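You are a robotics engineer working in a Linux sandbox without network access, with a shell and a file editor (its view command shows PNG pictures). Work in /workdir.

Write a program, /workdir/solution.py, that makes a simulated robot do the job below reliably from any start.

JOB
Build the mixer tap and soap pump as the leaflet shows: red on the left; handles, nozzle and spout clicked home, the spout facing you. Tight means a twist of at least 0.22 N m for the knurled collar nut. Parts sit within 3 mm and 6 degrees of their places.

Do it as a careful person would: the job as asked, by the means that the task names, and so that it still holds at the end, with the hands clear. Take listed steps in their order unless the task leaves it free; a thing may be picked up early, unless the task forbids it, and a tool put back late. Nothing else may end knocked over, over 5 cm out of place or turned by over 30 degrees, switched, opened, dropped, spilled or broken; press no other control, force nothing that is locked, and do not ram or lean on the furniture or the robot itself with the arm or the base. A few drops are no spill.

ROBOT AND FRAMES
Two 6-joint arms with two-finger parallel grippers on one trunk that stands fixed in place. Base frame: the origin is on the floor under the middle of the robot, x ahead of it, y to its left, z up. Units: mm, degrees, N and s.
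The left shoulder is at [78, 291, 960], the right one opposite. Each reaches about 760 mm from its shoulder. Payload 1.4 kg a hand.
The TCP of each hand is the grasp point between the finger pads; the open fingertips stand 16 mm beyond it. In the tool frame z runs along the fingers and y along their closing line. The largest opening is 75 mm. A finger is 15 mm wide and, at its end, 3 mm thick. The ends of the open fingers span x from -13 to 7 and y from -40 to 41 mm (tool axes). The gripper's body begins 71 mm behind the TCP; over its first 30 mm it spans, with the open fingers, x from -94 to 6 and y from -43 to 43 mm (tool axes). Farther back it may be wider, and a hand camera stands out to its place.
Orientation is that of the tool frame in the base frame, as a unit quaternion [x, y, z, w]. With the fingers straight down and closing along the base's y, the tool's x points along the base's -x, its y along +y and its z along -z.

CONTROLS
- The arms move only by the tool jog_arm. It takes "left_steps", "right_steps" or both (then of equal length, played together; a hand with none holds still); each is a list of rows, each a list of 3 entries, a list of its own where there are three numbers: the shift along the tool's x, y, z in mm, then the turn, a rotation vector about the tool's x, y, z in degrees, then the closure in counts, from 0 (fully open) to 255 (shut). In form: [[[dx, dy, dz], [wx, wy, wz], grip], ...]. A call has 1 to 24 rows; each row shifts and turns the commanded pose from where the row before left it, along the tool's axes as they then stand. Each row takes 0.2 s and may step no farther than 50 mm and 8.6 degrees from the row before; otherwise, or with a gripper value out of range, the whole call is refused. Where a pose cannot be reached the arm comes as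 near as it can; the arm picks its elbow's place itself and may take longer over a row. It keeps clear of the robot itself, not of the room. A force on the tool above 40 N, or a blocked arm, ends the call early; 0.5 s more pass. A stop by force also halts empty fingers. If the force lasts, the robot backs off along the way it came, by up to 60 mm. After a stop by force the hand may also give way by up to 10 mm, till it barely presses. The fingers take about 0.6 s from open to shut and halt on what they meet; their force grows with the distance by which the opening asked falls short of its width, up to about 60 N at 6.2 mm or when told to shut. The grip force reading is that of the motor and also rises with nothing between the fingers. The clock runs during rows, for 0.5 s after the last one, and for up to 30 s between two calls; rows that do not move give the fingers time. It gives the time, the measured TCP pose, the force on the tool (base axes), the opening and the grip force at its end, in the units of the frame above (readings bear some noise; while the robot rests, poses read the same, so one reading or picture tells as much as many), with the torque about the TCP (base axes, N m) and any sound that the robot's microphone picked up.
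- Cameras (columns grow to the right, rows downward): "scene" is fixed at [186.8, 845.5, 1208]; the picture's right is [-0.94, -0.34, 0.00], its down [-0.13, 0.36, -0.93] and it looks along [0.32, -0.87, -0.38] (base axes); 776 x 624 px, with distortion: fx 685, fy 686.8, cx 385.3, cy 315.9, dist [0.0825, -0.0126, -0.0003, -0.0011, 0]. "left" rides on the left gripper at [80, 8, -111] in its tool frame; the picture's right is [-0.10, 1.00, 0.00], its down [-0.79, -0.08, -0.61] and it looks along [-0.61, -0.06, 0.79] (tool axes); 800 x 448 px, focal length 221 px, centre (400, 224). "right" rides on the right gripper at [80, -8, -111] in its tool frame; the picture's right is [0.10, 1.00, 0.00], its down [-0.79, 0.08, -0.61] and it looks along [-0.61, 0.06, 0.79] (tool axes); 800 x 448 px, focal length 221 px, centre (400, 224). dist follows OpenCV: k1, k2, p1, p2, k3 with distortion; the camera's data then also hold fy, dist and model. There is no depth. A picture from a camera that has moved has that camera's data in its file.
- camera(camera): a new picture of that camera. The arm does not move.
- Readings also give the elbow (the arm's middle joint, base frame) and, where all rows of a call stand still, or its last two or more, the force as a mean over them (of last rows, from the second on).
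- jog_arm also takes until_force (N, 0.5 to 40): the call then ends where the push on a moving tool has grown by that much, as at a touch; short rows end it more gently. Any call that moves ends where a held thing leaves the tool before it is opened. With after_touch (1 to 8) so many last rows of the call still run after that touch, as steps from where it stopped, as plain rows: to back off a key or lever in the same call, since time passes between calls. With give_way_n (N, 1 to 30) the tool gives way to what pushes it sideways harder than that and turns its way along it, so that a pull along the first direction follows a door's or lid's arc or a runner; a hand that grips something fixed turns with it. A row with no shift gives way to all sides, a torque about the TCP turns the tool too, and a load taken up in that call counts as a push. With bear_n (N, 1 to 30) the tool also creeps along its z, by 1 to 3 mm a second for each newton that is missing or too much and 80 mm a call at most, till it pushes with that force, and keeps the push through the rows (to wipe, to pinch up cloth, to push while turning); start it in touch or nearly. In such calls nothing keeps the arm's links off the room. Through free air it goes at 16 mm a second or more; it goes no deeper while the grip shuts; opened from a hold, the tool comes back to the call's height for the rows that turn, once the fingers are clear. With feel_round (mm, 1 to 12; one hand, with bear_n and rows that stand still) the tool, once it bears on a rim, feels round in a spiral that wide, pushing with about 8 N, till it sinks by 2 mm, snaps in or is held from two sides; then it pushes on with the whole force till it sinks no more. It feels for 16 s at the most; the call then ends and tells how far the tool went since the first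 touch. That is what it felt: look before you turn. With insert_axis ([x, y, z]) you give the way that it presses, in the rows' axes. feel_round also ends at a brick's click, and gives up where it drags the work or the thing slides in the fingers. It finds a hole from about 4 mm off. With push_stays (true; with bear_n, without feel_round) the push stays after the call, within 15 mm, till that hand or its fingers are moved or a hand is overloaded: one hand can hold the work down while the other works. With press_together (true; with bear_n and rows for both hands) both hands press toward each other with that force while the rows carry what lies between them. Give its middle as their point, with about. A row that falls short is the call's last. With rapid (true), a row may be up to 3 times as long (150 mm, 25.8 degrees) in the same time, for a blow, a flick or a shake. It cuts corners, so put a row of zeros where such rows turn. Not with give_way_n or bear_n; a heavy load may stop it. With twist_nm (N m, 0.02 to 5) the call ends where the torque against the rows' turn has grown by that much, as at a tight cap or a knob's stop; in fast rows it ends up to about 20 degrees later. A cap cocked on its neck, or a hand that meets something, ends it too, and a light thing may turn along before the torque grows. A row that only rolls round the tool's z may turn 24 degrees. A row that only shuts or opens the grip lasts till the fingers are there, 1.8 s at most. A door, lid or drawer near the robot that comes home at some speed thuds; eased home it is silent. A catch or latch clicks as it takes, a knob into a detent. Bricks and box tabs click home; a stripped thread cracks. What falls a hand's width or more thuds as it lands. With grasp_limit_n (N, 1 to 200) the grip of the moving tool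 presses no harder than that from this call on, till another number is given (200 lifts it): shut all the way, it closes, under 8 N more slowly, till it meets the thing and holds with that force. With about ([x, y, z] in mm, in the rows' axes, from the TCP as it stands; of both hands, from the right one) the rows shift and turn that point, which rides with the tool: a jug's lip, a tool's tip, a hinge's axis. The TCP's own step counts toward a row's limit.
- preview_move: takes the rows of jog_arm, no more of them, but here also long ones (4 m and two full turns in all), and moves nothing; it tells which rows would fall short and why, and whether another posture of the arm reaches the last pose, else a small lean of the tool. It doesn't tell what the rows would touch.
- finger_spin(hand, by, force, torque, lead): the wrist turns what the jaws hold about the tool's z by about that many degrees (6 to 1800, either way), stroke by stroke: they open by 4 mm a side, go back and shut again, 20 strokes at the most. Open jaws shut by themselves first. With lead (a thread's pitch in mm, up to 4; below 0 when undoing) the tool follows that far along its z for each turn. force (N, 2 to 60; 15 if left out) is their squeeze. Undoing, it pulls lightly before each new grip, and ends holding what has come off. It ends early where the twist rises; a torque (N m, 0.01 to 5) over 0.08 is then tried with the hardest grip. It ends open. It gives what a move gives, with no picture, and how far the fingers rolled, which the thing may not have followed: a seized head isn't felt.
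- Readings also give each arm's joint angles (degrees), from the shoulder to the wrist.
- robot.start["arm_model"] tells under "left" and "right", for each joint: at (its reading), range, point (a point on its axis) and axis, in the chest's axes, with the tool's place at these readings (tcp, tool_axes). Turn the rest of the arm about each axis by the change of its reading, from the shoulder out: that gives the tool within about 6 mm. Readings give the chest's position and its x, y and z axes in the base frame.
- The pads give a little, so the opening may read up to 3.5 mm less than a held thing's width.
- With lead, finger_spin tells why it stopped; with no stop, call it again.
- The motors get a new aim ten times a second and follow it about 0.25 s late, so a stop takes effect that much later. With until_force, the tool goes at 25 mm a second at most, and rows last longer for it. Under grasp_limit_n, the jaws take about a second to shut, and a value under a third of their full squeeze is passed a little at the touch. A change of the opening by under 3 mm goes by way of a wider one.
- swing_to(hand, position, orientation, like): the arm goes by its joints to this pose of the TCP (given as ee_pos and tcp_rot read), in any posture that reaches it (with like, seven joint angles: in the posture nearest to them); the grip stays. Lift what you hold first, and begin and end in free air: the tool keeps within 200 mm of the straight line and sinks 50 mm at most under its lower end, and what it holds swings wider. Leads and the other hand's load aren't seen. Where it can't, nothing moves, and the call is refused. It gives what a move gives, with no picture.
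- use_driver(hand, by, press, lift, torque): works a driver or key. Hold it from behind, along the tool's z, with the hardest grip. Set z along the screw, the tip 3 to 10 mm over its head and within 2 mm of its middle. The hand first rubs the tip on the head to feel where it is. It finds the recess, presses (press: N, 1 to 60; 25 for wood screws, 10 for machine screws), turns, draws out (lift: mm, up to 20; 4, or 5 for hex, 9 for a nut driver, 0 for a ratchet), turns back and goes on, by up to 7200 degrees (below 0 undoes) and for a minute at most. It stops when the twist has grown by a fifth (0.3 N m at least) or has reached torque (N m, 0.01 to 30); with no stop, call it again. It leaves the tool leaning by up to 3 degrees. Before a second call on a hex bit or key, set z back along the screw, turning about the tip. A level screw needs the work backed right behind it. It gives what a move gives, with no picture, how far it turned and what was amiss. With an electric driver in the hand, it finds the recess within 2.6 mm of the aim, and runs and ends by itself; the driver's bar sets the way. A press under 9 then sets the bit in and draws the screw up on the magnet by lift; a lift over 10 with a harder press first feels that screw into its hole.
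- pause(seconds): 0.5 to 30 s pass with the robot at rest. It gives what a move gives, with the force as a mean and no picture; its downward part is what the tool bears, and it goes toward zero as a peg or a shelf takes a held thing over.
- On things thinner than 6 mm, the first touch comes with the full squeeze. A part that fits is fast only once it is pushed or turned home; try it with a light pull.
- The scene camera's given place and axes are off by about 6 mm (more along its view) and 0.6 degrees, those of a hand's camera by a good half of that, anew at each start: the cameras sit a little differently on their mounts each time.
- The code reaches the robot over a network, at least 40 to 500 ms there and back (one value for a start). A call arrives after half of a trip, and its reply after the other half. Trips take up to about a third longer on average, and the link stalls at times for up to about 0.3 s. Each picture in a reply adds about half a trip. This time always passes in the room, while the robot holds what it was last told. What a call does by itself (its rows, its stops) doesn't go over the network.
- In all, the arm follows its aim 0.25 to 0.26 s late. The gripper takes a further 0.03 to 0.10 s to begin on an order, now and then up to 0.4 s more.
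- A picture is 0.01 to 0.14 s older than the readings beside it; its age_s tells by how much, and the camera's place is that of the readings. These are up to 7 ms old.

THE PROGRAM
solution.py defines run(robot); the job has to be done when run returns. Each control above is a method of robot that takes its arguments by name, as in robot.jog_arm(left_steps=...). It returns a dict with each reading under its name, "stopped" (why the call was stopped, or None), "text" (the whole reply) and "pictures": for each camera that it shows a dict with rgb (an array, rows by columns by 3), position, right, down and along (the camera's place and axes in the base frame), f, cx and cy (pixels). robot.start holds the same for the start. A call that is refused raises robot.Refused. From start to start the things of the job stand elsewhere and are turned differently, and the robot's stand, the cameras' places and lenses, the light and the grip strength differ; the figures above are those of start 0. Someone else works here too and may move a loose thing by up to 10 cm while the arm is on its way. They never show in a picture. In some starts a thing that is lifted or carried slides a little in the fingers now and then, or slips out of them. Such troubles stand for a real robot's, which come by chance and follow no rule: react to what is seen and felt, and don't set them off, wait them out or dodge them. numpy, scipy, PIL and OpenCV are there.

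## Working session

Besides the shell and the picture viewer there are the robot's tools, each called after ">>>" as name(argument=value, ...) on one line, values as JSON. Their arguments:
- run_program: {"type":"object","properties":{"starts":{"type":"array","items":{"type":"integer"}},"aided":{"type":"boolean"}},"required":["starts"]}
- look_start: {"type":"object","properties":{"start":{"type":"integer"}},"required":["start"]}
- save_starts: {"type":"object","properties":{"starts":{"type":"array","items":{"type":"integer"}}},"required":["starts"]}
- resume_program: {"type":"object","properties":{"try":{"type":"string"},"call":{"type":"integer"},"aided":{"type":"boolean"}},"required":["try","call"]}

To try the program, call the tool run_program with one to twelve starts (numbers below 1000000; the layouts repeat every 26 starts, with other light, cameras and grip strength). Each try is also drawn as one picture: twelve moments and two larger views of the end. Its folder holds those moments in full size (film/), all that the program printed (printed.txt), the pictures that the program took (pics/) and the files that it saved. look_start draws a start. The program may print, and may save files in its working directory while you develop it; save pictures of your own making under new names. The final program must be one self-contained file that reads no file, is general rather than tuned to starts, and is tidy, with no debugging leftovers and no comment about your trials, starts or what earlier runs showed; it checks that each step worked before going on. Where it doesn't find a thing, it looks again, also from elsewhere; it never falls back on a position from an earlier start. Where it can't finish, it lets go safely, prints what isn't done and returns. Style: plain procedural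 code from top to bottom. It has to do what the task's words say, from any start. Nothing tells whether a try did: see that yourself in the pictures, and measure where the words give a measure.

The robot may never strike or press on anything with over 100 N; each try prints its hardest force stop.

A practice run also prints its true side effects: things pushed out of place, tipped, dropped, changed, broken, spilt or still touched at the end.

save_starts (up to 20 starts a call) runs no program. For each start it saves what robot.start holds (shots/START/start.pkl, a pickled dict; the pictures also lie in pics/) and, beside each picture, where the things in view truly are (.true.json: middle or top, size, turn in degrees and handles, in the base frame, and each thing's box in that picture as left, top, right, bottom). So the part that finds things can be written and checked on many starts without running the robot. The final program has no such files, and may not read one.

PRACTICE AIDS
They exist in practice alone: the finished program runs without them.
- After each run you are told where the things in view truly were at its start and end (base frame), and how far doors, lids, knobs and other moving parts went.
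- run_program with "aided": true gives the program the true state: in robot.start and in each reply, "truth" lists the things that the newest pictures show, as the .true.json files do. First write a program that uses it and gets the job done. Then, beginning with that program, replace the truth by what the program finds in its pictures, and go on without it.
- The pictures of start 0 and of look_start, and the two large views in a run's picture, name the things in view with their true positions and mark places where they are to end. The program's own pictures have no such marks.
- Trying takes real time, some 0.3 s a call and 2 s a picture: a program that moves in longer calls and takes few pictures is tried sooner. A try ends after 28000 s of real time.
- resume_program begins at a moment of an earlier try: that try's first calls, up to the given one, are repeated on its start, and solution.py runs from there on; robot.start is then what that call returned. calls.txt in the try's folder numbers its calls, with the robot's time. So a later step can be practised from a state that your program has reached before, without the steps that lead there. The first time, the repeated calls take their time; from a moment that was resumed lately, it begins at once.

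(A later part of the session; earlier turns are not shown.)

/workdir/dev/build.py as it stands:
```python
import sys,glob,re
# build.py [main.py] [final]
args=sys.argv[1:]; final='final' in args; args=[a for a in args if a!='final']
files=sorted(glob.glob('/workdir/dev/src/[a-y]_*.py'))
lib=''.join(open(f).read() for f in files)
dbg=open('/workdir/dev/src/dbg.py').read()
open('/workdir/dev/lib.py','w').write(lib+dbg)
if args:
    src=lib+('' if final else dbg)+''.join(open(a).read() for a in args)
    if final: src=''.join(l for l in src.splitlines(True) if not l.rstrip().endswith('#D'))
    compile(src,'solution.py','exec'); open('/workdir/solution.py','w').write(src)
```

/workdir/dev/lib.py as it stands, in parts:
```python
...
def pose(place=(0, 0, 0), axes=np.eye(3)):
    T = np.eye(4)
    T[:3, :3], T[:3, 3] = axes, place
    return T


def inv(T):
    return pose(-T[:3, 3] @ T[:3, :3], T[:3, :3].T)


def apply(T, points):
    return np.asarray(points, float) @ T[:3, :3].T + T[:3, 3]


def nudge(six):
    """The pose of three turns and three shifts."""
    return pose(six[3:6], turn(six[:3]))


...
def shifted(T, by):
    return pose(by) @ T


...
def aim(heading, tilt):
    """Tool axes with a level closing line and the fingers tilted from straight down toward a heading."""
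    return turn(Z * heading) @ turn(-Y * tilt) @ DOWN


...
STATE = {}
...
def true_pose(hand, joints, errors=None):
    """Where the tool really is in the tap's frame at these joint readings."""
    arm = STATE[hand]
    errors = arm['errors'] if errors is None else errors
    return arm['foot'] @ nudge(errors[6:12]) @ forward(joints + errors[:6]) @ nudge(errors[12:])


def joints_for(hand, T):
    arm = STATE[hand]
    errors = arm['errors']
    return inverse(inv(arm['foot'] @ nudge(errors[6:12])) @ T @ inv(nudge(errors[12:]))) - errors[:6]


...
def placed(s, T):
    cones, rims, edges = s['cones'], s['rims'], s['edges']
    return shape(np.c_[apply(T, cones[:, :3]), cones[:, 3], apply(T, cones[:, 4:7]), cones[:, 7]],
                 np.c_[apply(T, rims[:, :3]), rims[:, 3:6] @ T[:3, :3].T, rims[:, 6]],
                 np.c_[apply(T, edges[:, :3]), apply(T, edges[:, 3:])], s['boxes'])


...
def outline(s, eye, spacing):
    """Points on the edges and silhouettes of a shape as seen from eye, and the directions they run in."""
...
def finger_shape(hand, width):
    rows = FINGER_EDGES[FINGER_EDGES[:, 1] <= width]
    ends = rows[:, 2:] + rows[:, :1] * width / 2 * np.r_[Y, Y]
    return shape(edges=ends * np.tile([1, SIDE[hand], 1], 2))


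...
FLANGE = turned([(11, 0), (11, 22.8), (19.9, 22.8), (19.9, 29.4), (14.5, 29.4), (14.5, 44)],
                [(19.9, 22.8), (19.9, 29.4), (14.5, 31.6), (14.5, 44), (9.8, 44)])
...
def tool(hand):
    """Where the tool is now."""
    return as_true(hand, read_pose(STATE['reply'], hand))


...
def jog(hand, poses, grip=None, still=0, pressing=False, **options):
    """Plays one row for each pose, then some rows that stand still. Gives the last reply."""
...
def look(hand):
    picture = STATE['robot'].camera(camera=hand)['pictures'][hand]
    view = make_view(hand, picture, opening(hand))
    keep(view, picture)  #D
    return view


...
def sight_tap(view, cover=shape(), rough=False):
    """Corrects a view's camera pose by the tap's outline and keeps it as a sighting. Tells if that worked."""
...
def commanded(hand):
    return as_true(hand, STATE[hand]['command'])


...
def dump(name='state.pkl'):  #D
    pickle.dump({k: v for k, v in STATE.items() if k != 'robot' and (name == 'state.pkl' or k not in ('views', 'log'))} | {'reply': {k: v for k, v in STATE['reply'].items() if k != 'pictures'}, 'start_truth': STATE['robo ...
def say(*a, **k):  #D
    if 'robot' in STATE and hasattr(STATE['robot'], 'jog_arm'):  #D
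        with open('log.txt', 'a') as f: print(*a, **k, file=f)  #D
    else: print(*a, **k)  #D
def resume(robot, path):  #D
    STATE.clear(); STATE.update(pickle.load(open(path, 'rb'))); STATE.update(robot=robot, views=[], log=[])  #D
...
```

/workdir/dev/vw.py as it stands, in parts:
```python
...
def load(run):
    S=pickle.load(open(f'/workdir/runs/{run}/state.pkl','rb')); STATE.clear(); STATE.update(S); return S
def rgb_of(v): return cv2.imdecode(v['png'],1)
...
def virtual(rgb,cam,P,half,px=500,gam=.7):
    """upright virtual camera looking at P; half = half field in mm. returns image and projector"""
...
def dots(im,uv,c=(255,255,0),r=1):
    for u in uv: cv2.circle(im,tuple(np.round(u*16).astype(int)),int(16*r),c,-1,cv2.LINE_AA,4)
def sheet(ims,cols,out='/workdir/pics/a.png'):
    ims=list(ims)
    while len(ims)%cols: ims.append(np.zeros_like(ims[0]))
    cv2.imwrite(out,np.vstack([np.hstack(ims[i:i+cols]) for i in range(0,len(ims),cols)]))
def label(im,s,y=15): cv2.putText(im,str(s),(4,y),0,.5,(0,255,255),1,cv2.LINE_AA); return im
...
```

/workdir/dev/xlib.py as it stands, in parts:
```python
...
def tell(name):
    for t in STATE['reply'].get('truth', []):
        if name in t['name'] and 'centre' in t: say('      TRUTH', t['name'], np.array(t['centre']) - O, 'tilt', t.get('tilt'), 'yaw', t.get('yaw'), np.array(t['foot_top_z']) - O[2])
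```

```bash
cd /workdir; cat runs/010_start0/log.txt | cut -c1-220; cat runs/010_start0/printed.txt; tail -3 runs/010_start0/calls.txt
```

```text
   travel [-177.62 -290.     39.85] height -100 24.6 [241.3  41.1]
  37 r 74.9 [-177.6 -289.1   40.3] h-0 t35.2 lag [-0.3  0.8 -0.4] F [-0.09, -0.14, 0.6] M [-0.03, 0.05, 0.01] w 49.1 0.0   
   locate [ 0.06 -0.75 -0.    0.28  1.98 -1.19] 0.59
  39 r 76.9 [-177.  -293.4   13.3] h0 t34.7 lag [-0.3 -0.6  0.1] F [0.34, 0.18, 0.7] M [-0.02, 0.0, -0.01] w 49.1 0.0   
   locate [-0.35 -1.36  0.01  1.18  0.74 -0.02] 0.49
  41 r 78.9 [-176.4 -293.4   -6. ] h0 t35.0 lag [-1.5 -1.1  0.4] F [0.14, 0.23, 0.84] M [-0.01, -0.01, 0.0] w 49.1 0.1   
  42 r 80.1 [-178.9 -292.6   -7.4] h0 t34.9 lag [ 0.1 -0.6  0.5] F [0.7, -0.29, -0.37] M [-0.02, -0.03, -0.01] w 49.1 0.1   
  43 r 83.0 [-178.6 -292.4   -6.9] h0 t35.1 lag [-0.5 -0.5  0.3] F [-0.02, -0.09, 0.28] M [0.05, 0.04, 0.03] w 27.5 7.4 {'grasp_limit_n': 7}  
  44 r 83.9 [-178.6 -292.4   -6.9] h0 t35.1 lag [-0.5 -0.5  0.3] F [-0.02, -0.31, 0.3] M [0.01, -0.01, -0.03] w 27.2 21.4 {'grasp_limit_n': 25}  
  45 r 84.9 [-178.6 -292.4   -6.9] h0 t35.1 lag [-0.5 -0.5  0.3] F [-0.23, -0.23, -0.09] M [0.04, -0.03, -0.02] w 26.7 58.2 {'grasp_limit_n': 200}  
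  46 r 86.7 [-180.6 -291.7   27.4] h0 t34.7 lag [ 1.6  0.3 -0.3] F [0.22, 0.02, -1.67] M [0.02, 0.0, -0.01] w 26.7 58.3   
   in hand [ 0.81  1.27  0.   -1.33  0.03  0.63] 0.31
   travel [  -7.7  -171.79   66.26] height 100 1.5 [11.3 17.3]
  48 r 90.6 [  -7.5 -172.3   67.9] h16 t38.1 lag [-1.  -0.6 -1.3] F [0.0, -0.07, -0.31] M [0.0, 0.0, 0.03] w 26.7 57.9   
   in hand [-0.76 -1.84 -0.01 -2.38 -0.02  1.56] 0.42
   tap right [-0.07 -0.15  0.05  0.23 -1.16  0.54] 0.63
   miss [ 0.72  1.52 -0.36  0.75  1.3   8.2 ]
  50 r 92.2 [  -5.8 -170.4   58.9] h16 t36.5 lag [-0.6  0.1 -0.5] F [-1.62, -0.86, -0.88] M [0.0, 0.02, -0.01] w 26.7 57.8   
   in hand [-0.36  0.7   0.   -0.    0.05 -0.2 ] 0.34
   tap right [-0.03 -0.05  0.03  0.63 -0.87  0.68] 0.6
   miss [ 0.68 -0.73  0.16  0.42 -0.91  4.73]
  52 r 93.8 [  -6.4 -172.    53.6] h16 t37.0 lag [ 0.4  0.3 -0.6] F [0.17, 0.26, -0.28] M [0.01, 0.04, 0.02] w 26.7 58.4   
   in hand [-0.45 -0.37 -0.   -0.63  0.02  0.41] 0.36
   tap right [-0.04  0.14 -0.04  1.85 -1.11  0.97] 0.6
   miss [ 0.62  0.1   0.26  1.29 -1.24 -0.27]
  54 r 95.5 [  -4.3 -173.2   54.6] h16 t37.3 lag [-0.3  0.3 -0.9] F [-1.56, -0.14, -0.48] M [0.02, -0.01, 0.01] w 26.7 58.0   
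   in hand [ 0.44 -0.01 -0.   -0.   -0.11 -0.02] 0.36
   tap right [-0.01  0.14 -0.07  1.77 -0.72  0.84] 0.61
   miss [-0.57  0.28  0.31 -0.53 -0.5   0.78]
  56 r 97.1 [  -4.6 -172.8   53.1] h16 t37.0 lag [ 0.   0.7 -0.3] F [-0.32, -0.43, -0.96] M [-0.03, -0.01, 0.01] w 26.7 57.9   
   in hand [-0.11  0.18 -0.    0.56  0.06 -0.34] 0.39
   tap right [-0.03 -0.08  0.04  0.35 -1.26  0.56] 0.6
   miss [-0.07 -0.12 -0.3  -0.46  1.57 -1.18]
  58 r 98.7 [  -6.7 -172.7   52.1] h16 t36.8 lag [ 2.5 -0.   0.7] F [0.68, 0.18, -1.1] M [0.0, -0.04, 0.0] w 26.7 57.6   
   in hand [-0.26  0.2  -0.   -0.13  0.08 -0.02] 0.39
   tap right [ 0.04 -0.1   0.08  0.12 -1.31  0.69] 0.6
   miss [ 0.16 -0.47 -0.23  1.97  1.2  -2.52]
  60 r 100.3 [  -5.5 -171.3   54.7] h16 t37.4 lag [ 2.4 -0.1  0.5] F [0.13, -0.17, -0.95] M [0.01, 0.02, 0.05] w 26.7 57.6   
MARK flange 60
  61 r 102.3 [  -6.  -171.1   52.3] h16 t37.5 lag [ 1.7  0.2 -1. ] F [0.13, 0.16, -0.15] M [0.0, -0.01, -0.01] w 26.7 58.2   
      base z -0.9
  62 r 104.1 [  -4.4 -170.9   50. ] h16 t37.7 lag [-0.5 -0.2 -1.4] F [-2.15, -0.41, 1.86] M [-0.01, 0.05, -0.03] w 26.7 58.1   
      base z -3.3
  63 r 106.1 [  -1.1 -170.5   49. ] h16 t38.7 lag [-4.8 -0.9 -1.8] F [-3.29, -0.85, 6.86] M [-0.11, 0.08, -0.01] w 26.7 57.7   
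      base z -4.3
  64 r 107.9 [   3.  -170.    48.7] h16 t39.5 lag [-10.3  -1.9  -2.3] F [-3.09, -0.63, 9.12] M [-0.11, 0.1, -0.02] w 26.7 58.1   
      base z -4.5
  65 r 109.7 [   2.8 -169.7   48. ] h16 t39.8 lag [-1.9  0.2 -2.6] F [-5.23, -1.19, 14.36] M [-0.15, 0.18, -0.02] w 26.7 57.8   
      base z -5.3
  66 r 111.5 [   7.4 -168.    47.2] h16 t41.1 lag [-7.7  0.2 -2. ] F [-5.0, -1.42, 14.95] M [-0.11, 0.18, 0.0] w 26.7 57.9   
      base z -6.0
  67 r 113.5 [  12.9 -166.5   46.8] h16 t42.7 lag [-14.4  -0.2  -1.1] F [-4.01, -1.41, 14.64] M [-0.03, 0.2, 0.0] w 26.7 58.6   
      base z -6.5
  68 r 115.2 [  15.6 -166.1   46.2] h16 t43.6 lag [-4.3 -0.6 -0.7] F [-4.66, -1.86, 17.5] M [0.03, 0.18, 0.02] w 26.7 57.9   
      base z -7.1
  70 r 116.8 [  -1.3 -170.9   28. ] h16 t39.0 lag [20.9  0.8  1. ] F [-0.81, -0.56, 3.66] M [-0.01, -0.05, 0.0] w 43.3 0.1   
  71 r 118.6 [  -3.7 -171.    53.3] h16 t38.1 lag [4.6 0.9 2.2] F [-0.2, -0.02, -0.67] M [-0.02, -0.01, -0.01] w 43.3 0.1   
MARK flange_done 72
   travel [-152.16 -358.39   25.85] height 180 5.7 [34.8 22.2]
  73 r 123.4 [-155.2 -358.7   25.6] h-20 t34.1 lag [ 2.5 -1.2 -1.4] F [-0.12, 0.05, 0.35] M [0.0, 0.01, -0.02] w 53.8 0.0   
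   locate [ 0.55  0.   -0.    1.49  2.62 -1.36] 0.76
  75 r 125.4 [-151.9 -361.7   -0.9] h-20 t34.7 lag [ 2.2 -1.6 -0.7] F [-0.29, 0.29, 0.68] M [0.01, -0.01, 0.01] w 53.8 0.1   
   locate [-1.   -0.73  0.01  0.9   0.64  0.66] 0.74
  77 r 127.3 [-153.1 -362.2  -20.4] h-20 t35.1 lag [ 3.3 -1.7 -0.7] F [0.21, 0.11, 0.42] M [0.0, -0.02, -0.01] w 53.8 0.0   
  78 r 128.5 [-151.2 -362.2  -19.4] h-20 t35.2 lag [ 2.4 -1.2 -0.6] F [-0.21, -0.17, -0.45] M [0.0, -0.04, -0.03] w 53.8 0.2   
  79 r 131.4 [-151.6 -362.5  -19.5] h-20 t35.0 lag [ 2.7 -1.6 -0.7] F [-0.31, 0.12, 0.18] M [-0.02, -0.03, 0.02] w 32.5 7.5 {'grasp_limit_n': 7}  
  80 r 132.4 [-151.6 -362.4  -19.5] h-20 t35.0 lag [ 2.7 -1.5 -0.7] F [0.08, -0.11, -0.35] M [-0.02, 0.0, 0.03] w 31.8 21.5 {'grasp_limit_n': 25}  
  81 r 133.4 [-151.6 -362.3  -19.5] h-20 t35.0 lag [ 2.7 -1.4 -0.7] F [0.2, 0.05, 0.16] M [-0.03, 0.02, -0.01] w 31.6 57.5 {'grasp_limit_n': 200}  
  82 r 135.2 [-151.3 -362.7   14.5] h-20 t35.0 lag [ 2.9 -1.6  0.3] F [0.19, -0.18, -0.88] M [0.04, 0.02, -0.01] w 31.6 58.6   
   in hand [-0.22  0.47  0.   -0.72 -0.16  0.84] 0.58
   travel [ -5.47  -3.73 123.35] height 140 1.5 [27.7 15.2]
  84 r 140.5 [ -8.   -4.7 118.8] h33 t35.0 lag [4.7 0.8 2.1] F [1.17, 0.93, 0.05] M [0.03, -0.01, -0.01] w 31.6 58.6   
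   in hand [-0.38  0.19 -0.   -0.01  0.16 -0.12] 0.59
   tap right [ 0.4   0.05 -0.01 -0.67 -0.21  0.62] 0.61
   miss [-1.47 -1.06 -0.14  2.35 -2.66  0.12]
  86 r 142.1 [ -6.6  -2.9 118.7] h33 t37.0 lag [4.5 1.4 2. ] F [2.16, 1.25, 0.26] M [-0.02, 0.02, -0.01] w 31.6 58.3   
   in hand [-0.    0.07  0.    0.23  0.03 -0.13] 0.55
   tap right [ 0.46 -0.08 -0.   -0.52 -0.16  0.63] 0.63
   miss [-0.02  0.09 -0.01 -0.49  0.06  5.69]
MARK bush 87
  88 r 144.5 [ -6.7  -2.7 115.7] h33 t37.0 lag [3.9 1.6 1.2] F [0.69, 0.4, 0.24] M [-0.03, 0.01, 0.03] w 31.6 58.3   
      base z 68.9
  89 r 146.4 [ -6.9  -2.7 111.1] h33 t37.0 lag [4.4 1.7 1.6] F [0.86, 0.36, 0.51] M [0.02, 0.02, -0.01] w 31.5 57.8   
      base z 64.3
  90 r 148.4 [ -6.5  -2.8 107.8] h33 t37.2 lag [3.7 1.4 1.2] F [0.78, 0.24, 0.21] M [0.0, -0.01, -0.01] w 31.5 58.2   
      base z 61.0
  91 r 150.4 [ -6.3  -2.7 104.1] h33 t37.3 lag [3.4 1.3 1.1] F [-0.06, -0.01, 0.36] M [-0.06, 0.02, 0.01] w 31.5 58.0   
      base z 57.3
  92 r 152.4 [-6.  -2.9 99.2] h33 t37.2 lag [3.8 1.1 1.9] F [0.94, 0.49, 0.17] M [0.0, 0.03, -0.01] w 31.5 58.2   
      base z 52.4
  93 r 154.4 [-6.1 -2.7 95.8] h33 t37.3 lag [3.4 1.2 1.4] F [1.08, 0.38, 0.24] M [0.01, 0.04, 0.0] w 31.5 58.7   
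      base z 49.0
  94 r 156.4 [-6.  -2.3 91.8] h33 t37.1 lag [3.2 1.5 1.6] F [0.21, 0.08, 0.09] M [-0.06, 0.01, 0.0] w 31.5 58.3   
      base z 45.0
  95 r 158.2 [-6.  -2.5 87.3] h33 t37.5 lag [3.6 1.4 2. ] F [2.15, 0.92, -0.03] M [0.0, -0.02, 0.02] w 31.5 58.5   
      base z 40.4
  96 r 159.9 [-6.2 -2.4 84.1] h33 t37.5 lag [3.3 1.5 1.3] F [1.09, 0.45, 0.6] M [0.02, -0.02, 0.02] w 31.5 57.8   
      base z 37.2
  97 r 161.7 [-5.8 -2.5 81.6] h33 t37.5 lag [2.2 1.2 0.2] F [-2.02, -1.64, 2.83] M [-0.01, 0.03, -0.02] w 31.5 58.1   
      base z 34.8
  98 r 163.5 [-6.  -2.1 80.6] h33 t37.5 lag [ 0.3  1.6 -2.1] F [-3.35, -3.05, 7.13] M [-0.09, 0.12, 0.0] w 31.5 58.4   
      base z 33.7
  100 r 165.0 [-6.6 -0.7 80.3] h33 t37.3 lag [ 0.2  3.1 -1.7] F [-2.36, -0.95, 6.65] M [-0.12, -0.01, -0.03] w 47.2 0.0   
  101 r 166.8 [ -7.9  -0.1 107.1] h33 t36.5 lag [2.4 1.3 2.1] F [-1.64, -1.21, -0.28] M [0.02, -0.03, -0.03] w 47.2 0.1   
  103 r 168.4 [-68.1 -59.1 164.4] h33 t36.0 lag [1.2 0.9 2.4] F [2.3, 2.1, 0.1] M [0.0, -0.02, -0.03] w 47.2 0.0   
  104 r 171.6 [-301.4 -366.6  225. ] h-22 t14.0 lag [-1.6  0.2 -0.8] F [-1.1, 0.0, -1.1] M [-0.04, -0.04, 0.01] w 47.2 0.1   
MARK bush_done 104
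   travel [-79.5  363.68  24.85] height -100 22.0 [247.2  38.5]
  105 l 174.4 [-78.5 364.   27.4] h10 t34.7 lag [-2.3  0.2 -1.4] F [-0.79, 0.05, 0.42] M [-0.03, -0.01, -0.02] w 35.0 0.1   
   locate [-0.44 -1.36  0.   -2.36 -0.02  1.18] 0.6
  107 l 176.3 [-76.9 364.6  -0.3] h10 t35.2 lag [-1.2  0.3 -0.6] F [-0.37, 0.2, 0.6] M [0.0, -0.02, 0.03] w 35.0 0.1   
   locate [-0.23 -0.68  0.    1.12 -0.46  0.67] 0.6
  109 l 178.2 [-77.2 364.2 -19.4] h10 t35.2 lag [-0.5 -0.2  0.2] F [-0.81, -0.12, 0.53] M [-0.03, 0.01, -0.01] w 35.0 0.1   
  110 l 179.4 [-77.1 364.8 -18.4] h10 t34.6 lag [-0.6  0.   0.4] F [-0.31, 0.08, -0.55] M [0.0, -0.03, 0.0] w 35.0 0.1   
  111 l 182.5 [-77.6 364.3 -18.5] h10 t34.6 lag [-0.1 -0.4  0.2] F [-0.02, 0.1, -0.01] M [0.02, -0.03, 0.02] w 13.4 7.3 {'grasp_limit_n': 7}  
  112 l 183.5 [-77.6 364.5 -18.5] h10 t34.6 lag [-0.1 -0.2  0.2] F [-0.07, -0.16, 0.01] M [0.0, 0.02, -0.03] w 12.6 21.4 {'grasp_limit_n': 25}  
  113 l 184.5 [-77.7 364.2 -18.5] h10 t34.6 lag [-0.  -0.6  0.2] F [-0.37, 0.11, -0.13] M [0.01, -0.01, 0.01] w 12.8 60.0 {'grasp_limit_n': 200}  
  114 l 186.4 [-76.8 365.2  15.7] h10 t34.5 lag [-0.3  0.3  1.5] F [-0.27, -0.48, -0.96] M [-0.01, -0.02, 0.0] w 0.0 13.7  stopped in row 6 (left hand): the held thing left the tool; the commanded pose is now the measure
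   in hand [-3.22 -6.74 -0.06  3.51  0.69 -1.16] 0.1
   travel [-10.03  78.19 124.71] height 140 1.5 [32.3 15.1]
  116 l 191.1 [ -9.4  79.4 125. ] h-24 t30.2 lag [-0.2  1.5 -0.2] F [0.03, 0.06, 0.6] M [0.04, 0.0, 0.02] w 0.0 13.4   
   in hand [-0.44  2.89 -0.    0.31  0.96  1.56] 0.04
   tap left [ 0.29 -0.09 -0.01 -0.22  1.09 -0.28] 0.59
   miss [ 0.06 -3.03  0.17  0.9  -1.76  8.24]
  118 l 192.8 [-12.  77. 114.] h-24 t32.8 lag [1.2 0.  1.5] F [1.61, -0.59, -0.59] M [0.04, -0.01, 0.01] w 0.0 13.3   
   in hand [ 0.01  3.21 -0.    0.88  0.58  0.63] -0.01
   tap left [ 0.5   0.16 -0.06  0.89  0.85 -0.83] 0.57
   miss [-0.82 -3.76  0.17  2.02 -1.74  3.95]
  120 l 194.4 [-12.4  77.1 109.8] h-24 t36.8 lag [0.8 1.2 1.3] F [1.69, -0.53, 0.22] M [0.0, -0.02, 0.02] w 0.0 13.4   
   in hand [-0.8   6.5   0.01  3.2  -0.82 -0.81] 0.0
   tap left [ 0.51  0.07 -0.02  0.94  0.89 -0.41] 0.56
   miss [-0.44 -6.34  0.52 -0.3  -0.   -1.3 ]
  122 l 196.0 [-18.2  78.2 109.9] h-24 t42.9 lag [0.8 0.3 0.6] F [1.43, 0.0, 0.11] M [0.01, -0.04, -0.01] w 0.0 13.5   
   in hand [ -0.38 -12.39  -0.01   2.53  -0.83  -3.96] -0.0
   tap left [ 0.26  0.17  0.09  0.48 -0.28 -1.28] 0.54
   miss [ 2.53 12.09 -0.85 -7.08  3.32 -0.99]
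  124 l 198.0 [-14.9  77.8 116.1] h-25 t31.2 lag [-0.1 -0.1  0.1] F [-1.39, 1.0, -0.4] M [-0.01, 0.0, -0.03] w 0.0 13.3   
   in hand [-0.06 -2.21  0.    3.54 -0.46 -3.02] -0.01
   tap left [ 0.32 -0.01 -0.07  0.69  0.78 -0.09] 0.57
   miss [ 0.58  2.69 -0.54 -7.27  2.52 -1.34]
  126 l 199.6 [-18.6  80.9 119.1] h-24 t28.7 lag [-0.8  0.4 -0.3] F [-1.58, 0.65, -0.36] M [0.0, 0.01, -0.02] w 0.0 13.4   
   in hand [ 0.27 -2.69 -0.   -1.08  0.33 -1.02] -0.04
   tap left [ 0.25 -0.04 -0.07  0.47  0.69 -0.33] 0.57
   miss [ 0.11  2.84 -0.22 -1.39 -0.46  0.35]
  128 l 201.2 [-18.   80.  119.4] h-24 t25.6 lag [-0.3  0.2 -0.2] F [-1.72, 0.56, -0.19] M [-0.02, -0.03, -0.01] w 0.0 12.7   
MARK red_cartridge 128
  129 l 203.0 [-18.5  80.3 115.6] h-24 t25.3 lag [ 0.1  0.2 -0.5] F [0.72, -0.45, 0.42] M [0.0, -0.03, 0.01] w 0.0 13.2   
      base z 62.5
  130 l 204.8 [-17.8  80.1 112.4] h-24 t25.3 lag [-0.8  0.4 -0.9] F [-1.41, 0.61, -0.22] M [0.02, 0.03, -0.03] w 0.0 13.3   
      base z 59.3
  131 l 206.6 [-18.5  79.7 107.6] h-24 t25.2 lag [-0.1 -0.3 -0.5] F [0.95, -0.18, 0.6] M [0.03, 0.03, 0.02] w 0.0 13.3   
      base z 54.5
  132 l 208.4 [-18.7  79.3 103.7] h-24 t25.4 lag [-0.1 -0.7 -0.7] F [-0.01, 0.64, 0.33] M [0.0, 0.0, -0.01] w 0.0 13.0   
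      base z 50.7
  133 l 210.2 [-18.9  79.4  99.7] h-24 t25.4 lag [ 0.1 -0.8 -0.7] F [0.67, -0.4, 0.39] M [0.04, 0.0, 0.0] w 0.0 13.3   
      base z 46.6
  134 l 211.9 [-18.5  79.6  95.9] h-24 t25.2 lag [-0.2 -0.4 -0.7] F [0.38, -0.36, 0.06] M [0.0, 0.03, 0.0] w 0.0 12.6   
      base z 42.8
  135 l 213.7 [-18.4  79.3  92.8] h-24 t25.3 lag [-0.8 -0.6 -1.5] F [0.39, 0.11, 0.39] M [0.0, 0.0, 0.0] w 0.0 13.1   
      base z 39.7
  136 l 215.5 [-18.5  78.9  89.1] h-24 t25.3 lag [-1.  -0.9 -1.7] F [-0.29, 0.18, 0.22] M [0.01, -0.01, 0.03] w 0.0 12.9   
      base z 36.0
  137 l 217.3 [-18.7  79.4  84.3] h-24 t25.3 lag [-0.3 -0.6 -1.2] F [0.66, -0.32, 0.16] M [-0.02, -0.01, 0.0] w 0.0 13.2   
      base z 31.2
  138 l 219.1 [-18.4  79.6  80.1] h-24 t25.3 lag [-0.4 -0.3 -0.9] F [0.29, 0.02, 0.44] M [-0.02, 0.0, 0.03] w 0.0 13.2   
      base z 27.0
  139 l 220.9 [-18.4  79.8  78.9] h-24 t25.4 lag [-1.6  0.1 -3.4] F [-1.51, 0.77, 5.87] M [-0.01, 0.04, 0.0] w 0.0 13.7   
      base z 25.8
  140 l 222.7 [-18.7  80.2  78. ] h-24 t25.6 lag [-2.6  0.7 -6.4] F [-1.52, 0.58, 11.32] M [-0.01, 0.03, 0.01] w 0.0 12.7   
      base z 25.0
  142 l 224.6 [-18.3  80.4  79.1] h-24 t25.8 lag [-3.4  1.1 -7.3] F [-0.37, 0.32, 0.82] M [0.01, -0.01, 0.01] w 28.2 0.1   
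  143 l 226.4 [-18.5  79.5 100. ] h-24 t25.7 lag [ 3.9 -1.8  8.1] F [0.46, -0.39, -0.13] M [-0.03, 0.0, -0.01] w 28.2 0.1   
MARK red_done 144
143 226.4 s jog_arm
144 226.5 s camera
145 226.6 s camera
```

View /workdir/runs/010_start0/film.png

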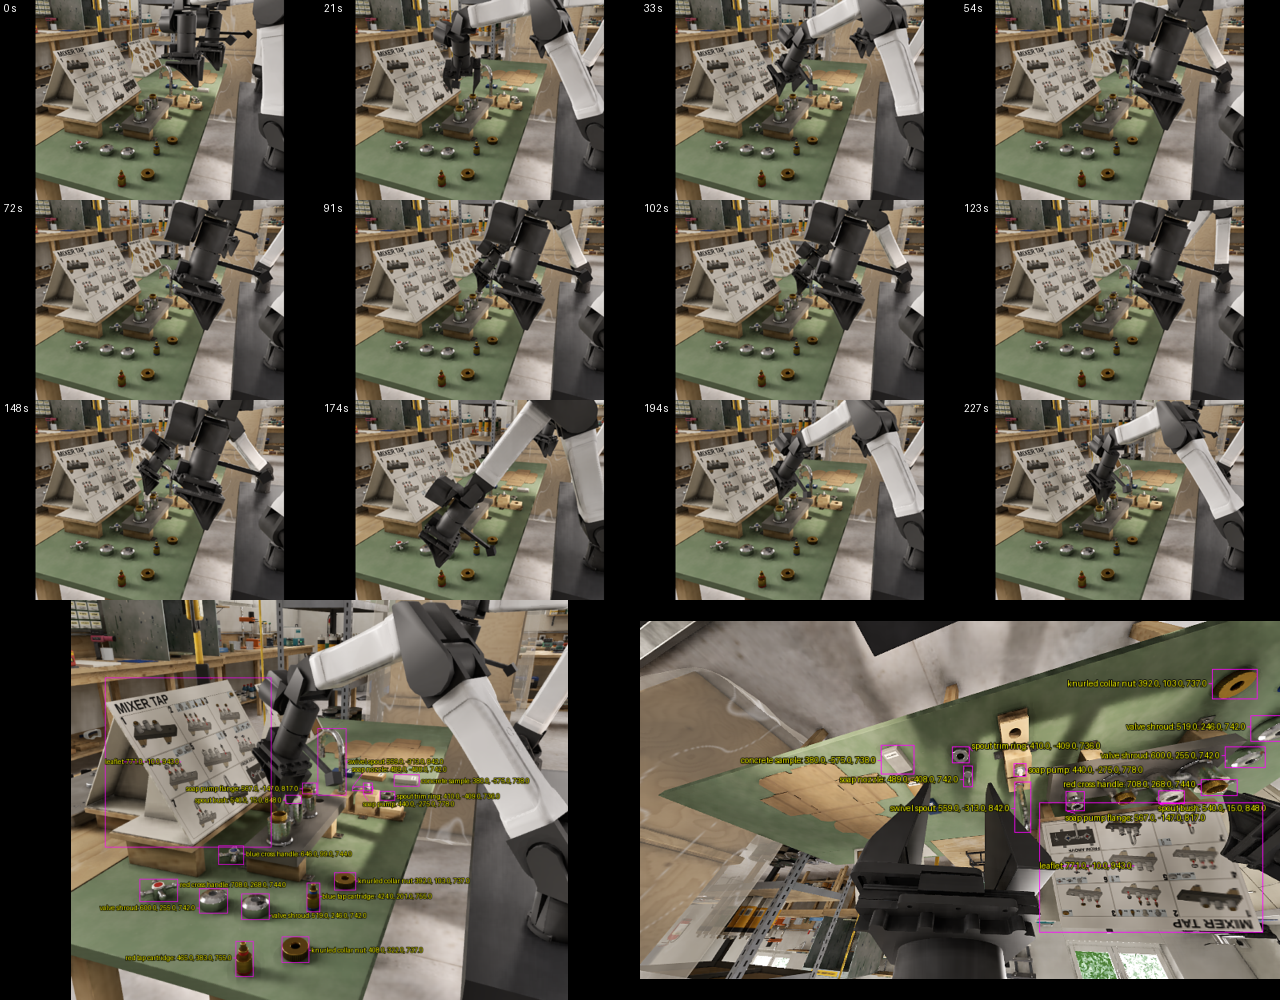

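```bash
cd /workdir/dev; cat > v3.py <<'E'
from vw import *
import sys
S=load(sys.argv[1]); calls=[int(a) for a in sys.argv[3:]]; half=float(sys.argv[2])
ims=[]
for v in S['views']:
    if v['call'] in calls:
        T=v['camera']@inv(S[v['hand']]['mount'])
        im,pr=virtual(rgb_of(v),v['camera'],apply(T,[0,0,14])-Z*10,half,400)
        dots(im,pr(outline(placed(finger_shape(v['hand'],v['width']),T),v['camera'][:3,3],3)[0]),r=.7)
        ims.append(label(im,v['call']))
sheet(ims,min(4,len(ims)))
E
python3 v3.py 010_start0 50 38 40 47 59 69 72 87 99 102 106 108 115; grep -o '"[^"]*cartridge[^}]*' /dev/null; python3 - <<'E'
import sys; sys.path.insert(0,'/workdir/dev')
from vw import *
S=load('010_start0')
for l in S['log']:
    if l['call'] in (113,114): print(l['text'][:1500]); print(l.get('truth'))
E
```

```text
time_s: 184.5
left_ee_pos: [463.4, 381.0, 779.6]
left_tcp_rot: [-0.08, 0.946, 0.038, 0.313]
left_force: [-0.5, 0.6, -0.4]
left_mean force: [-0.37, 0.11, -0.13]
left_moment: [0.01, -0.01, 0.01]
left_gripper_width: 12.8
left_finger_force: 60.0
left_joint angles: [-11.0, 27.8, 0.0, 126.6, -11.1, 90.5, -1.5]
left_elbow: [205.2, 328.6, 1193.0]
right_ee_pos: [239.7, -349.4, 1017.9]
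right_tcp_rot: [0.167, 0.98, -0.035, 0.103]
right_force: [-0.5, 0.3, -0.6]
right_mean force: [-0.12, -0.04, -0.49]
right_moment: [0.0, 0.0, 0.0]
right_gripper_width: 47.2
right_finger_force: 0.0
right_joint angles: [-13.8, -19.4, 0.0, 111.0, 76.3, 93.1, 5.1]
right_elbow: [-5.7, -284.2, 1208.9]
left joints allow a turn about the tool's z of: [120.0, -120.0]
chest position: [0.1, 0.1, 960.1]
chest axes: [[1.0, 0.0, 0.0], [0.0, 1.0, 0.0], [0.0, 0.0, 1.0]]
[{'name': 'red tap cartridge', 'centre': [467.0, 380.0, 756.0], 'size': [24.0, 24.0, 51.0], 'yaw': -70.0, 'tilt': 0, 'foot_top_z': [730.0, 781.0]}, {'name': 'valve shroud', 'centre': [600.0, 255.0, 742.0], 'size': [49.0, 49.0, 25.0], 'yaw': -60.0, 'tilt': 0, 'foot_top_z': [730.0, 755.0]}, {'name': 'blue tap cartridge', 'centre': [424.0, 201.0, 755.0], 'size': [24.0, 24.0, 51.0], 'yaw': -74.0, 'tilt': 0, 'foot_top_z': [730.0, 781.0]}, {'name': 'valve shroud', 'centre': [519.0, 246.0, 742.0], 'size': [49.0, 49.0, 25.0], 'yaw': -111.0, 'tilt': 0, 'foot_top_z': [730.0, 755.0]}, {'name': 'spout bush', 'centre': [540.0, 15.0, 848.0], 'size': [34.0, 34.0, 35.0], 'yaw': -9.0, 'tilt': 0, 'foot_top_z': [831.0, 866.0]}, {'name': 'spout trim ring', 'centre': [410.0, -409.0, 736.0], 'size': [42.0, 42.0, 13.0], 'yaw': -80.0, 'tilt': 0, 'foot_top_z': [730.0, 743.0]}, {'name': 'soap pump flange', 'centre': [567.0, -147.0, 817.0], 'size': [40.0, 40.0, 44.0], 'yaw': -74.0, 'tilt': 0, 'foot_top_z': [795.0, 839.0]}, {'name': 'soap pump', 'centre': [440.0, -275.0, 778.0], 'size': [25.0, 25.0, 79.0], 'yaw': -90.0, 'tilt': 0, 'foot_top_z': [738.0, 817.0]}, {'name': 'knurled collar nut', 'centre': [408.0, 322.0, 737.0], 'size': [42.0, 42.0, 14.0], 'yaw': -112.0, 'tilt': 0, 'foot_top_z': [730.0, 744.0]}, {'name': 'red cross handle', 'centre': [708.0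, 268.0, 744.0], 'size': [66.0, 66.0, 28.0], 'yaw': -38.0, 'tilt': 0, 'foot_top_z': [730.0, 757.0]}, {'name': 'knurled collar nut', 'centre': [392.0, 103.0, 737.0], 'size': [42.0, 42.0, 14.0], 'yaw': -87.0, 'tilt': 0, 'foot_top_z': [730.0, 744.0]}, {'name': 'blue cross handle', 'centre': [646.0, 99.0, 744.0], 'size': [66.0, 66.0, 28.0], 'yaw': -62.0, 'tilt': 0, 'foot_top_z': [730.0, 757.0]}, {'name': 'swivel spout', 'centre': [559.0, -313.0, 842.0], 'size': [25.0, 134.0, 216.0], 'yaw': 50.0, 'tilt': 2, 'foot_top_z': [731.0, 952.0]}, {'name': 'soap nozzle', 'centre': [489.0, -408.0, 742.0], 'size': [25.0, 68.0, 24.0], 'yaw': 82.0, 'tilt': 0, 'foot_top_z': [730.0, 754.0]}, {'name': 'concrete sample', 'centre': [380.0, -575.0, 738.0], 'size': [48.0, 75.0, 16.0], 'yaw': -87.0, 'tilt': 0, 'foot_top_z': [730.0, 746.0]}, {'name': 'oak sample', 'centre': [490.0, -575.0, 738.0], 'size': [48.0, 75.0, 16.0], 'yaw': -94.0, 'tilt': 0, 'foot_top_z': [730.0, 746.0]}]
time_s: 186.4
left_ee_pos: [464.2, 382.1, 813.9]
left_tcp_rot: [-0.081, 0.946, 0.038, 0.312]
left_force: [-0.1, -1.1, 1.1]
left_mean force: [-0.27, -0.48, -0.96]
left_moment: [-0.01, -0.02, 0.0]
left_gripper_width: 0.0
left_finger_force: 13.7
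left_joint angles: [-11.1, 22.1, 0.0, 124.5, -3.3, 90.5, -1.5]
left_elbow: [175.1, 324.6, 1205.4]
right_ee_pos: [239.6, -349.6, 1017.9]
right_tcp_rot: [0.167, 0.98, -0.036, 0.103]
right_force: [0.3, -0.2, 0.4]
right_mean force: [0.04, 0.07, -0.25]
right_moment: [0.0, -0.02, 0.0]
right_gripper_width: 47.2
right_finger_force: 0.0
right_joint angles: [-13.8, -19.4, 0.0, 111.0, 76.3, 93.2, 5.1]
right_elbow: [-5.7, -284.2, 1208.9]
left joints allow a turn about the tool's z of: [120.0, -120.0]
chest position: [0.1, 0.1, 960.1]
chest axes: [[1.0, 0.0, 0.0], [0.0, 1.0, 0.0], [0.0, 0.0, 1.0]]
stopped in row 6 (left hand): the held thing left the tool; the commanded pose is now the measured one
[{'name': 'red tap cartridge', 'centre': [465.0, 383.0, 755.0], 'size': [24.0, 24.0, 51.0], 'yaw': -65.0, 'tilt': 0, 'foot_top_z': [730.0, 781.0]}, {'name': 'valve shroud', 'centre': [600.0, 255.0, 742.0], 'size': [49.0, 49.0, 25.0], 'yaw': -60.0, 'tilt': 0, 'foot_top_z': [730.0, 755.0]}, {'name': 'blue tap cartridge', 'centre': [424.0, 201.0, 755.0], 'size': [24.0, 24.0, 51.0], 'yaw': -74.0, 'tilt': 0, 'foot_top_z': [730.0, 781.0]}, {'name': 'valve shroud', 'centre': [519.0, 246.0, 742.0], 'size': [49.0, 49.0, 25.0], 'yaw': -111.0, 'tilt': 0, 'foot_top_z': [730.0, 755.0]}, {'name': 'spout bush', 'centre': [540.0, 15.0, 848.0], 'size': [34.0, 34.0, 35.0], 'yaw': -9.0, 'tilt': 0, 'foot_top_z': [831.0, 866.0]}, {'name': 'spout trim ring', 'centre': [410.0, -409.0, 736.0], 'size': [42.0, 42.0, 13.0], 'yaw': -80.0, 'tilt': 0, 'foot_top_z': [730.0, 743.0]}, {'name': 'soap pump flange', 'centre': [567.0, -147.0, 817.0], 'size': [40.0, 40.0, 44.0], 'yaw': -74.0, 'tilt': 0, 'foot_top_z': [795.0, 839.0]}, {'name': 'soap pump', 'centre': [440.0, -275.0, 778.0], 'size': [25.0, 25.0, 79.0], 'yaw': -90.0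, 'tilt': 0, 'foot_top_z': [738.0, 817.0]}, {'name': 'knurled collar nut', 'centre': [408.0, 322.0, 737.0], 'size': [42.0, 42.0, 14.0], 'yaw': -112.0, 'tilt': 0, 'foot_top_z': [730.0, 744.0]}, {'name': 'red cross handle', 'centre': [708.0, 268.0, 744.0], 'size': [66.0, 66.0, 28.0], 'yaw': -38.0, 'tilt': 0, 'foot_top_z': [730.0, 757.0]}, {'name': 'knurled collar nut', 'centre': [392.0, 103.0, 737.0], 'size': [42.0, 42.0, 14.0], 'yaw': -87.0, 'tilt': 0, 'foot_top_z': [730.0, 744.0]}, {'name': 'blue cross handle', 'centre': [646.0, 99.0, 744.0], 'size': [66.0, 66.0, 28.0], 'yaw': -62.0, 'tilt': 0, 'foot_top_z': [730.0, 757.0]}, {'name': 'swivel spout', 'centre': [559.0, -313.0, 842.0], 'size': [25.0, 134.0, 216.0], 'yaw': 50.0, 'tilt': 2, 'foot_top_z': [731.0, 952.0]}, {'name': 'soap nozzle', 'centre': [489.0, -408.0, 742.0], 'size': [25.0, 68.0, 24.0], 'yaw': 82.0, 'tilt': 0, 'foot_top_z': [730.0, 754.0]}, {'name': 'concrete sample', 'centre': [380.0, -575.0, 738.0], 'size': [48.0, 75.0, 16.0], 'yaw': -87.0, 'tilt': 0, 'foot_top_z': [730.0, 746.0]}, {'name': 'oak sample', 'centre': [490.0, -575.0, 738.0], 'size': [48.0, 75.0, 16.0], 'yaw': -94.0, 'tilt': 0, 'foot_top_z': [730.0, 746.0]}]
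```

View /workdir/pics/a.png

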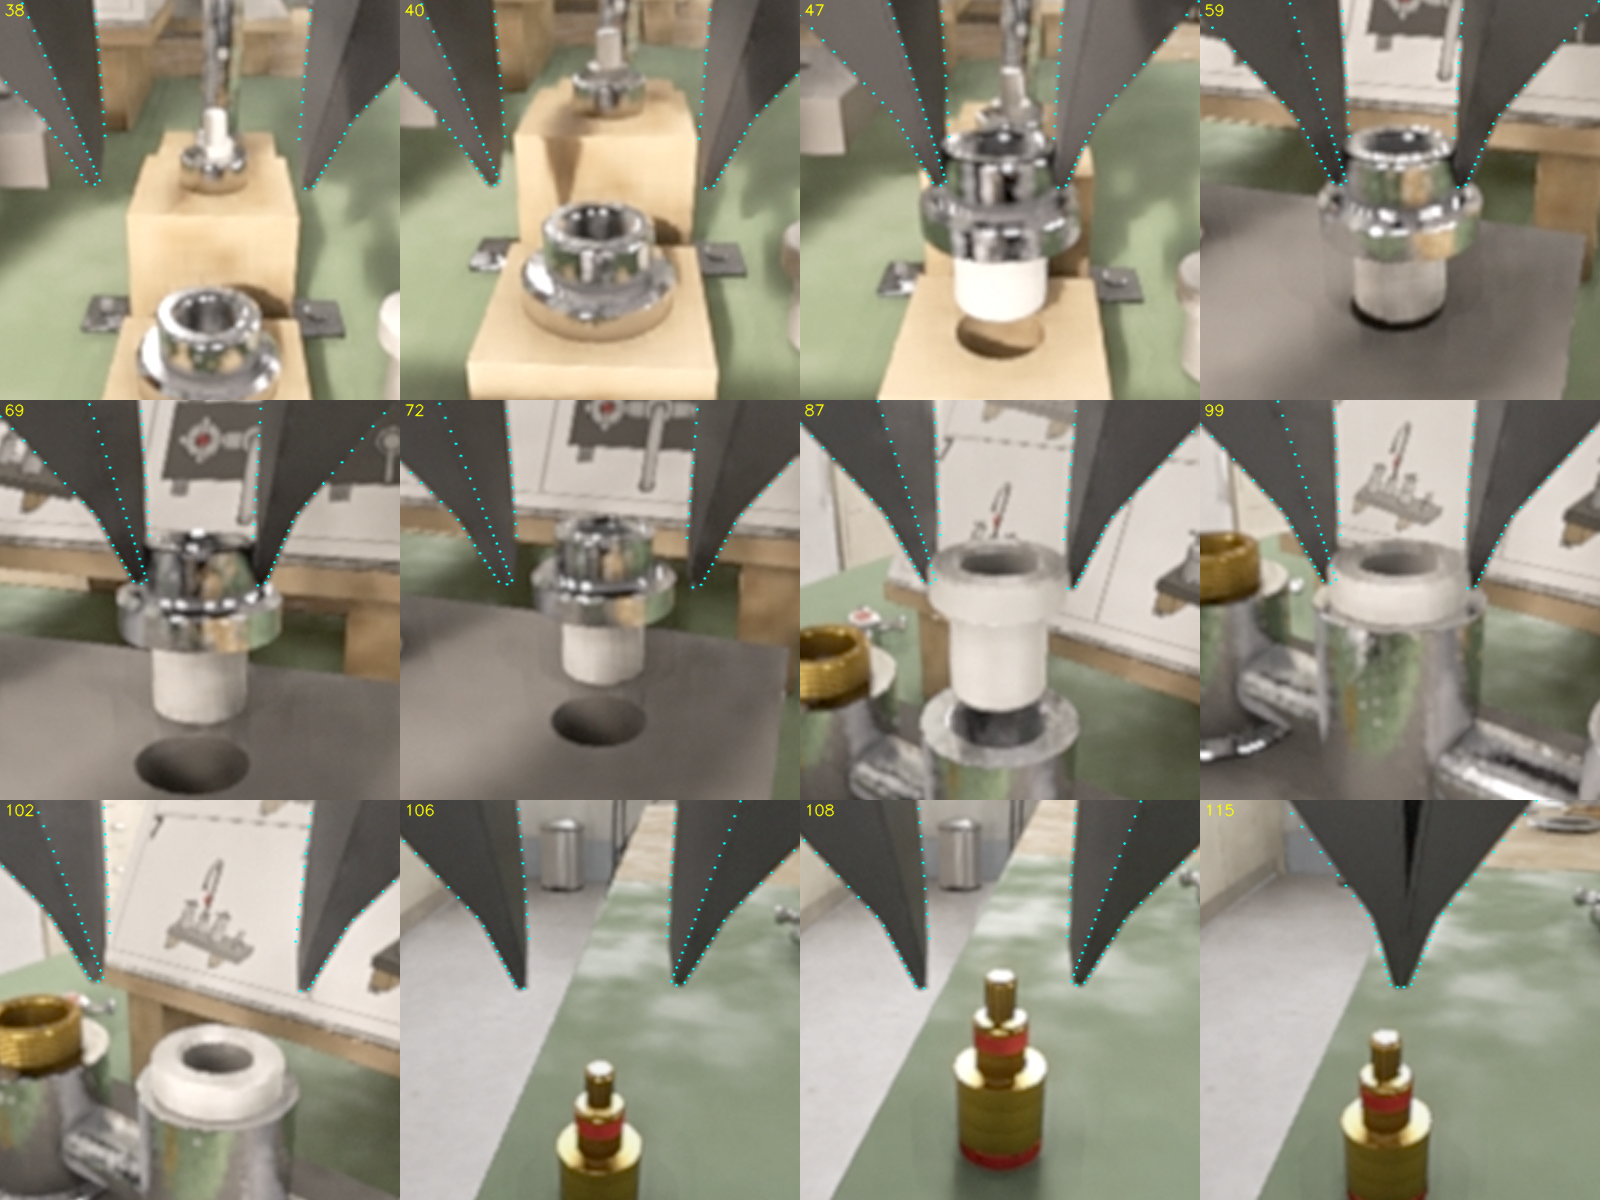

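```bash
cd /workdir/dev; cat > x4.py <<'E'


def run(robot):
    resume(robot, '/workdir/runs/010_start0/mark_flange.pkl'); h = 'right'
    try:
        tell('flange')
        axis = (tool(h)[:3, :3].T @ -Z).round(4).tolist()
        r = jog(h, [], still=4, bear_n=10, feel_round=6, insert_axis=axis); tell('flange'); say(r['text'])
        look(h)
        r = jog(h, [], still=4, bear_n=10, feel_round=6, insert_axis=axis); tell('flange')
        look(h)
    except Unfinished as e: print(e)
    finally:
        dump()
E
python3 build.py xlib.py x4.py
```

```text
(no output)
```

>>> resume_program(try="010_start0", call=60, aided=true)

```text
start 0: the program ran to its end; ended at 135 s after 4 calls; force stops 0; side effects: tap flange is still touched; picture: runs/011_start0/film.png
truly, at the start (base frame, mm): red tap cartridge middle [468.0, 380.0, 755.0], turned -70.0 degrees; valve shroud middle [600.0, 255.0, 742.0], turned -60.0 degrees; blue tap cartridge middle [424.0, 201.0, 755.0], turned -74.0 degrees; valve shroud middle [519.0, 246.0, 742.0], turned -111.0 degrees; spout bush middle [395.0, -346.0, 747.0], turned -61.0 degrees; spout trim ring middle [410.0, -409.0, 736.0], turned -80.0 degrees; soap pump flange middle [370.0, -275.0, 760.0], turned -90.0 degrees; soap pump middle [440.0, -275.0, 778.0], turned -90.0 degrees; knurled collar nut middle [408.0, 322.0, 737.0], turned -112.0 degrees; red cross handle middle [708.0, 268.0, 744.0], turned -38.0 degrees; knurled collar nut middle [392.0, 103.0, 737.0], turned -87.0 degrees; blue cross handle middle [646.0, 99.0, 744.0], turned -62.0 degrees; swivel spout middle [559.0, -313.0, 842.0], turned 50.0 degrees; soap nozzle middle [489.0, -408.0, 742.0], turned 82.0 degrees
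truly, at the end (base frame, mm): red tap cartridge middle [468.0, 380.0, 755.0], turned -70.0 degrees; valve shroud middle [600.0, 255.0, 742.0], turned -60.0 degrees; blue tap cartridge middle [424.0, 201.0, 755.0], turned -74.0 degrees; valve shroud middle [519.0, 246.0, 742.0], turned -111.0 degrees; soap pump flange middle [546.0, -152.0, 817.0], turned -75.0 degrees; knurled collar nut middle [408.0, 322.0, 737.0], turned -112.0 degrees; red cross handle middle [708.0, 268.0, 744.0], turned -38.0 degrees; knurled collar nut middle [392.0, 103.0, 737.0], turned -87.0 degrees; blue cross handle middle [646.0, 99.0, 744.0], turned -62.0 degrees; swivel spout middle [559.0, -313.0, 842.0], turned 50.0 degrees; leaflet middle [771.0, -10.0, 943.0], turned -90.0 degrees; leaflet middle [964.0, -130.0, 923.0], turned 90.0 degrees; oak sample middle [490.0, -575.0, 738.0], turned -94.0 degrees; blue door sample middle [600.0, -575.0, 738.0], turned -88.0 degrees
```

```bash
cd /workdir; cat runs/011_start0/log.txt | cut -c1-420; cat runs/011_start0/printed.txt
```

```text
      TRUTH soap pump flange [   3. -169.   26.] tilt 2 yaw -73.0 [ 3. 48.]
  61 r 117.9 [  -5.7 -171.7   47.1] h16 t43.3 lag [ 7.1 -0.1  7.3] F [-1.25, -0.88, 7.64] M [-0.08, -0.08, -0.04] w 26.7 58.4 {'bear_n': 10, 'feel_round': 6, 'insert_axis': [0.6067, -0.0034, 0.7949]}  the right tool went since the first touch: [-2.1, -1.6, -1.0]
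time_s: 117.9
left_ee_pos: [243.0, 379.8, 996.6]
left_tcp_rot: [-0.172, 0.974, 0.039, 0.144]
left_force: [-0.4, 0.1, 0.1]
left_mean force: [0.02, 0.05, -0.03]
left_moment: [0.01, -0.01, 0.0]
left_gripper_width: 75.0
left_finger_force: 0.0
left_joint angles: [-22.3, -22.0, 0.0, 118.0, 66.9, 90.8, -2.3]
left_elbow: [-14.4, 269.2, 1203.7]
right_ee_pos: [539.5, -155.6, 836.6]
right_tcp_rot: [-0.158, 0.921, 0.031, 0.356]
right_force: [0.1, -0.2, 10.8]
right_mean force: [-1.25, -0.88, 7.64]
right_moment: [-0.08, -0.08, -0.04]
right_gripper_width: 26.7
right_finger_force: 58.4
right_joint angles: [17.6, 32.5, 0.0, 104.4, 1.2, 92.0, -2.6]
right_elbow: [215.6, -250.7, 1184.9]
right joints allow a turn about the tool's z of: [120.0, -120.0]
the right tool went since the first touch: [-2.1, -1.6, -1.0]
chest position: [-0.1, 0.1, 960.1]
chest axes: [[1.0, 0.0, 0.0002], [0.0, 1.0, 0.0], [-0.0002, 0.0, 1.0]]
  63 r 134.8 [  -5.2 -166.3   47.6] h15 t39.6 lag [-2.2  4.7  0. ] F [-1.61, -1.19, 8.81] M [-0.09, 0.04, 0.02] w 26.7 58.0 {'bear_n': 10, 'feel_round': 6, 'insert_axis': [0.6067, -0.0034, 0.7949]}  the right tool went since the first touch: [0.0, 3.9, 0.7]
      TRUTH soap pump flange [   6. -167.   22.] tilt 6 yaw -75.0 [-3. 47.]
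```

```bash
cd /workdir/dev; cat > x4.py <<'E'


def run(robot):
    resume(robot, '/workdir/runs/010_start0/mark_flange.pkl'); h = 'right'
    rng = np.random.default_rng(0); rec = STATE['rec'] = []
    cover = lambda: placed(FLANGE, tool(h) @ pose((0, 0, 50), aim(0, -35).T))
    def obs(tag, G):
        v = look(h); sight_tap(v); C = v['camera'] @ inv(STATE[h]['mount'])
        rec.append((tag, G, tool(h), C))
        qg, qr, qc = [joints_for(h, T) for T in (G, tool(h), C)]
        say('REC', tag, 'read-goal', (tool(h) - G)[:3, 3], 'cam-goal', (C - G)[:3, 3], 'qr-qg', qr - qg, 'qc-qr', qc - qr)
    try:
        base = shifted(commanded(h), Z * 15)
        for i in range(8):
            G = shifted(base, rng.uniform(-1.5, 1.5, 3)) @ nudge(np.r_[rng.uniform(-.5, .5, 3), 0, 0, 0])
            E = true_pose(h, joints_for(h, shifted(G, Z * 10)) + [1, 0, 0, 0, 1.5, 1.5])
            jog(h, [E, E, shifted(G, Z * 6), shifted(G, Z * 2), G], still=2); obs('A', G)
        for i in range(6):
            G = shifted(base, rng.uniform(-1.5, 1.5, 3)) @ nudge(np.r_[rng.uniform(-.5, .5, 3), 0, 0, 0])
            E = true_pose(h, joints_for(h, shifted(G, Z * 10)) - [1, 0, 0, 0, 1.5, 1.5])
            jog(h, [E, E, shifted(G, Z * 6), shifted(G, Z * 2), G], still=2); obs('A-', G)
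        for i in range(4):
            G = shifted(G, -Z * 3); jog(h, [G], still=2); obs('down', G)
        for i in range(16):
            G = true_pose(h, joints_for(h, base) + rng.uniform(-1, 1, 6) * [.25, .25, .4, .8, .7, .7])
            jog(h, [G], still=2); obs('B', G)
    except Unfinished as e: print(e)
    finally:
        dump()
E
python3 build.py xlib.py x4.py
```

```text
(no output)
```

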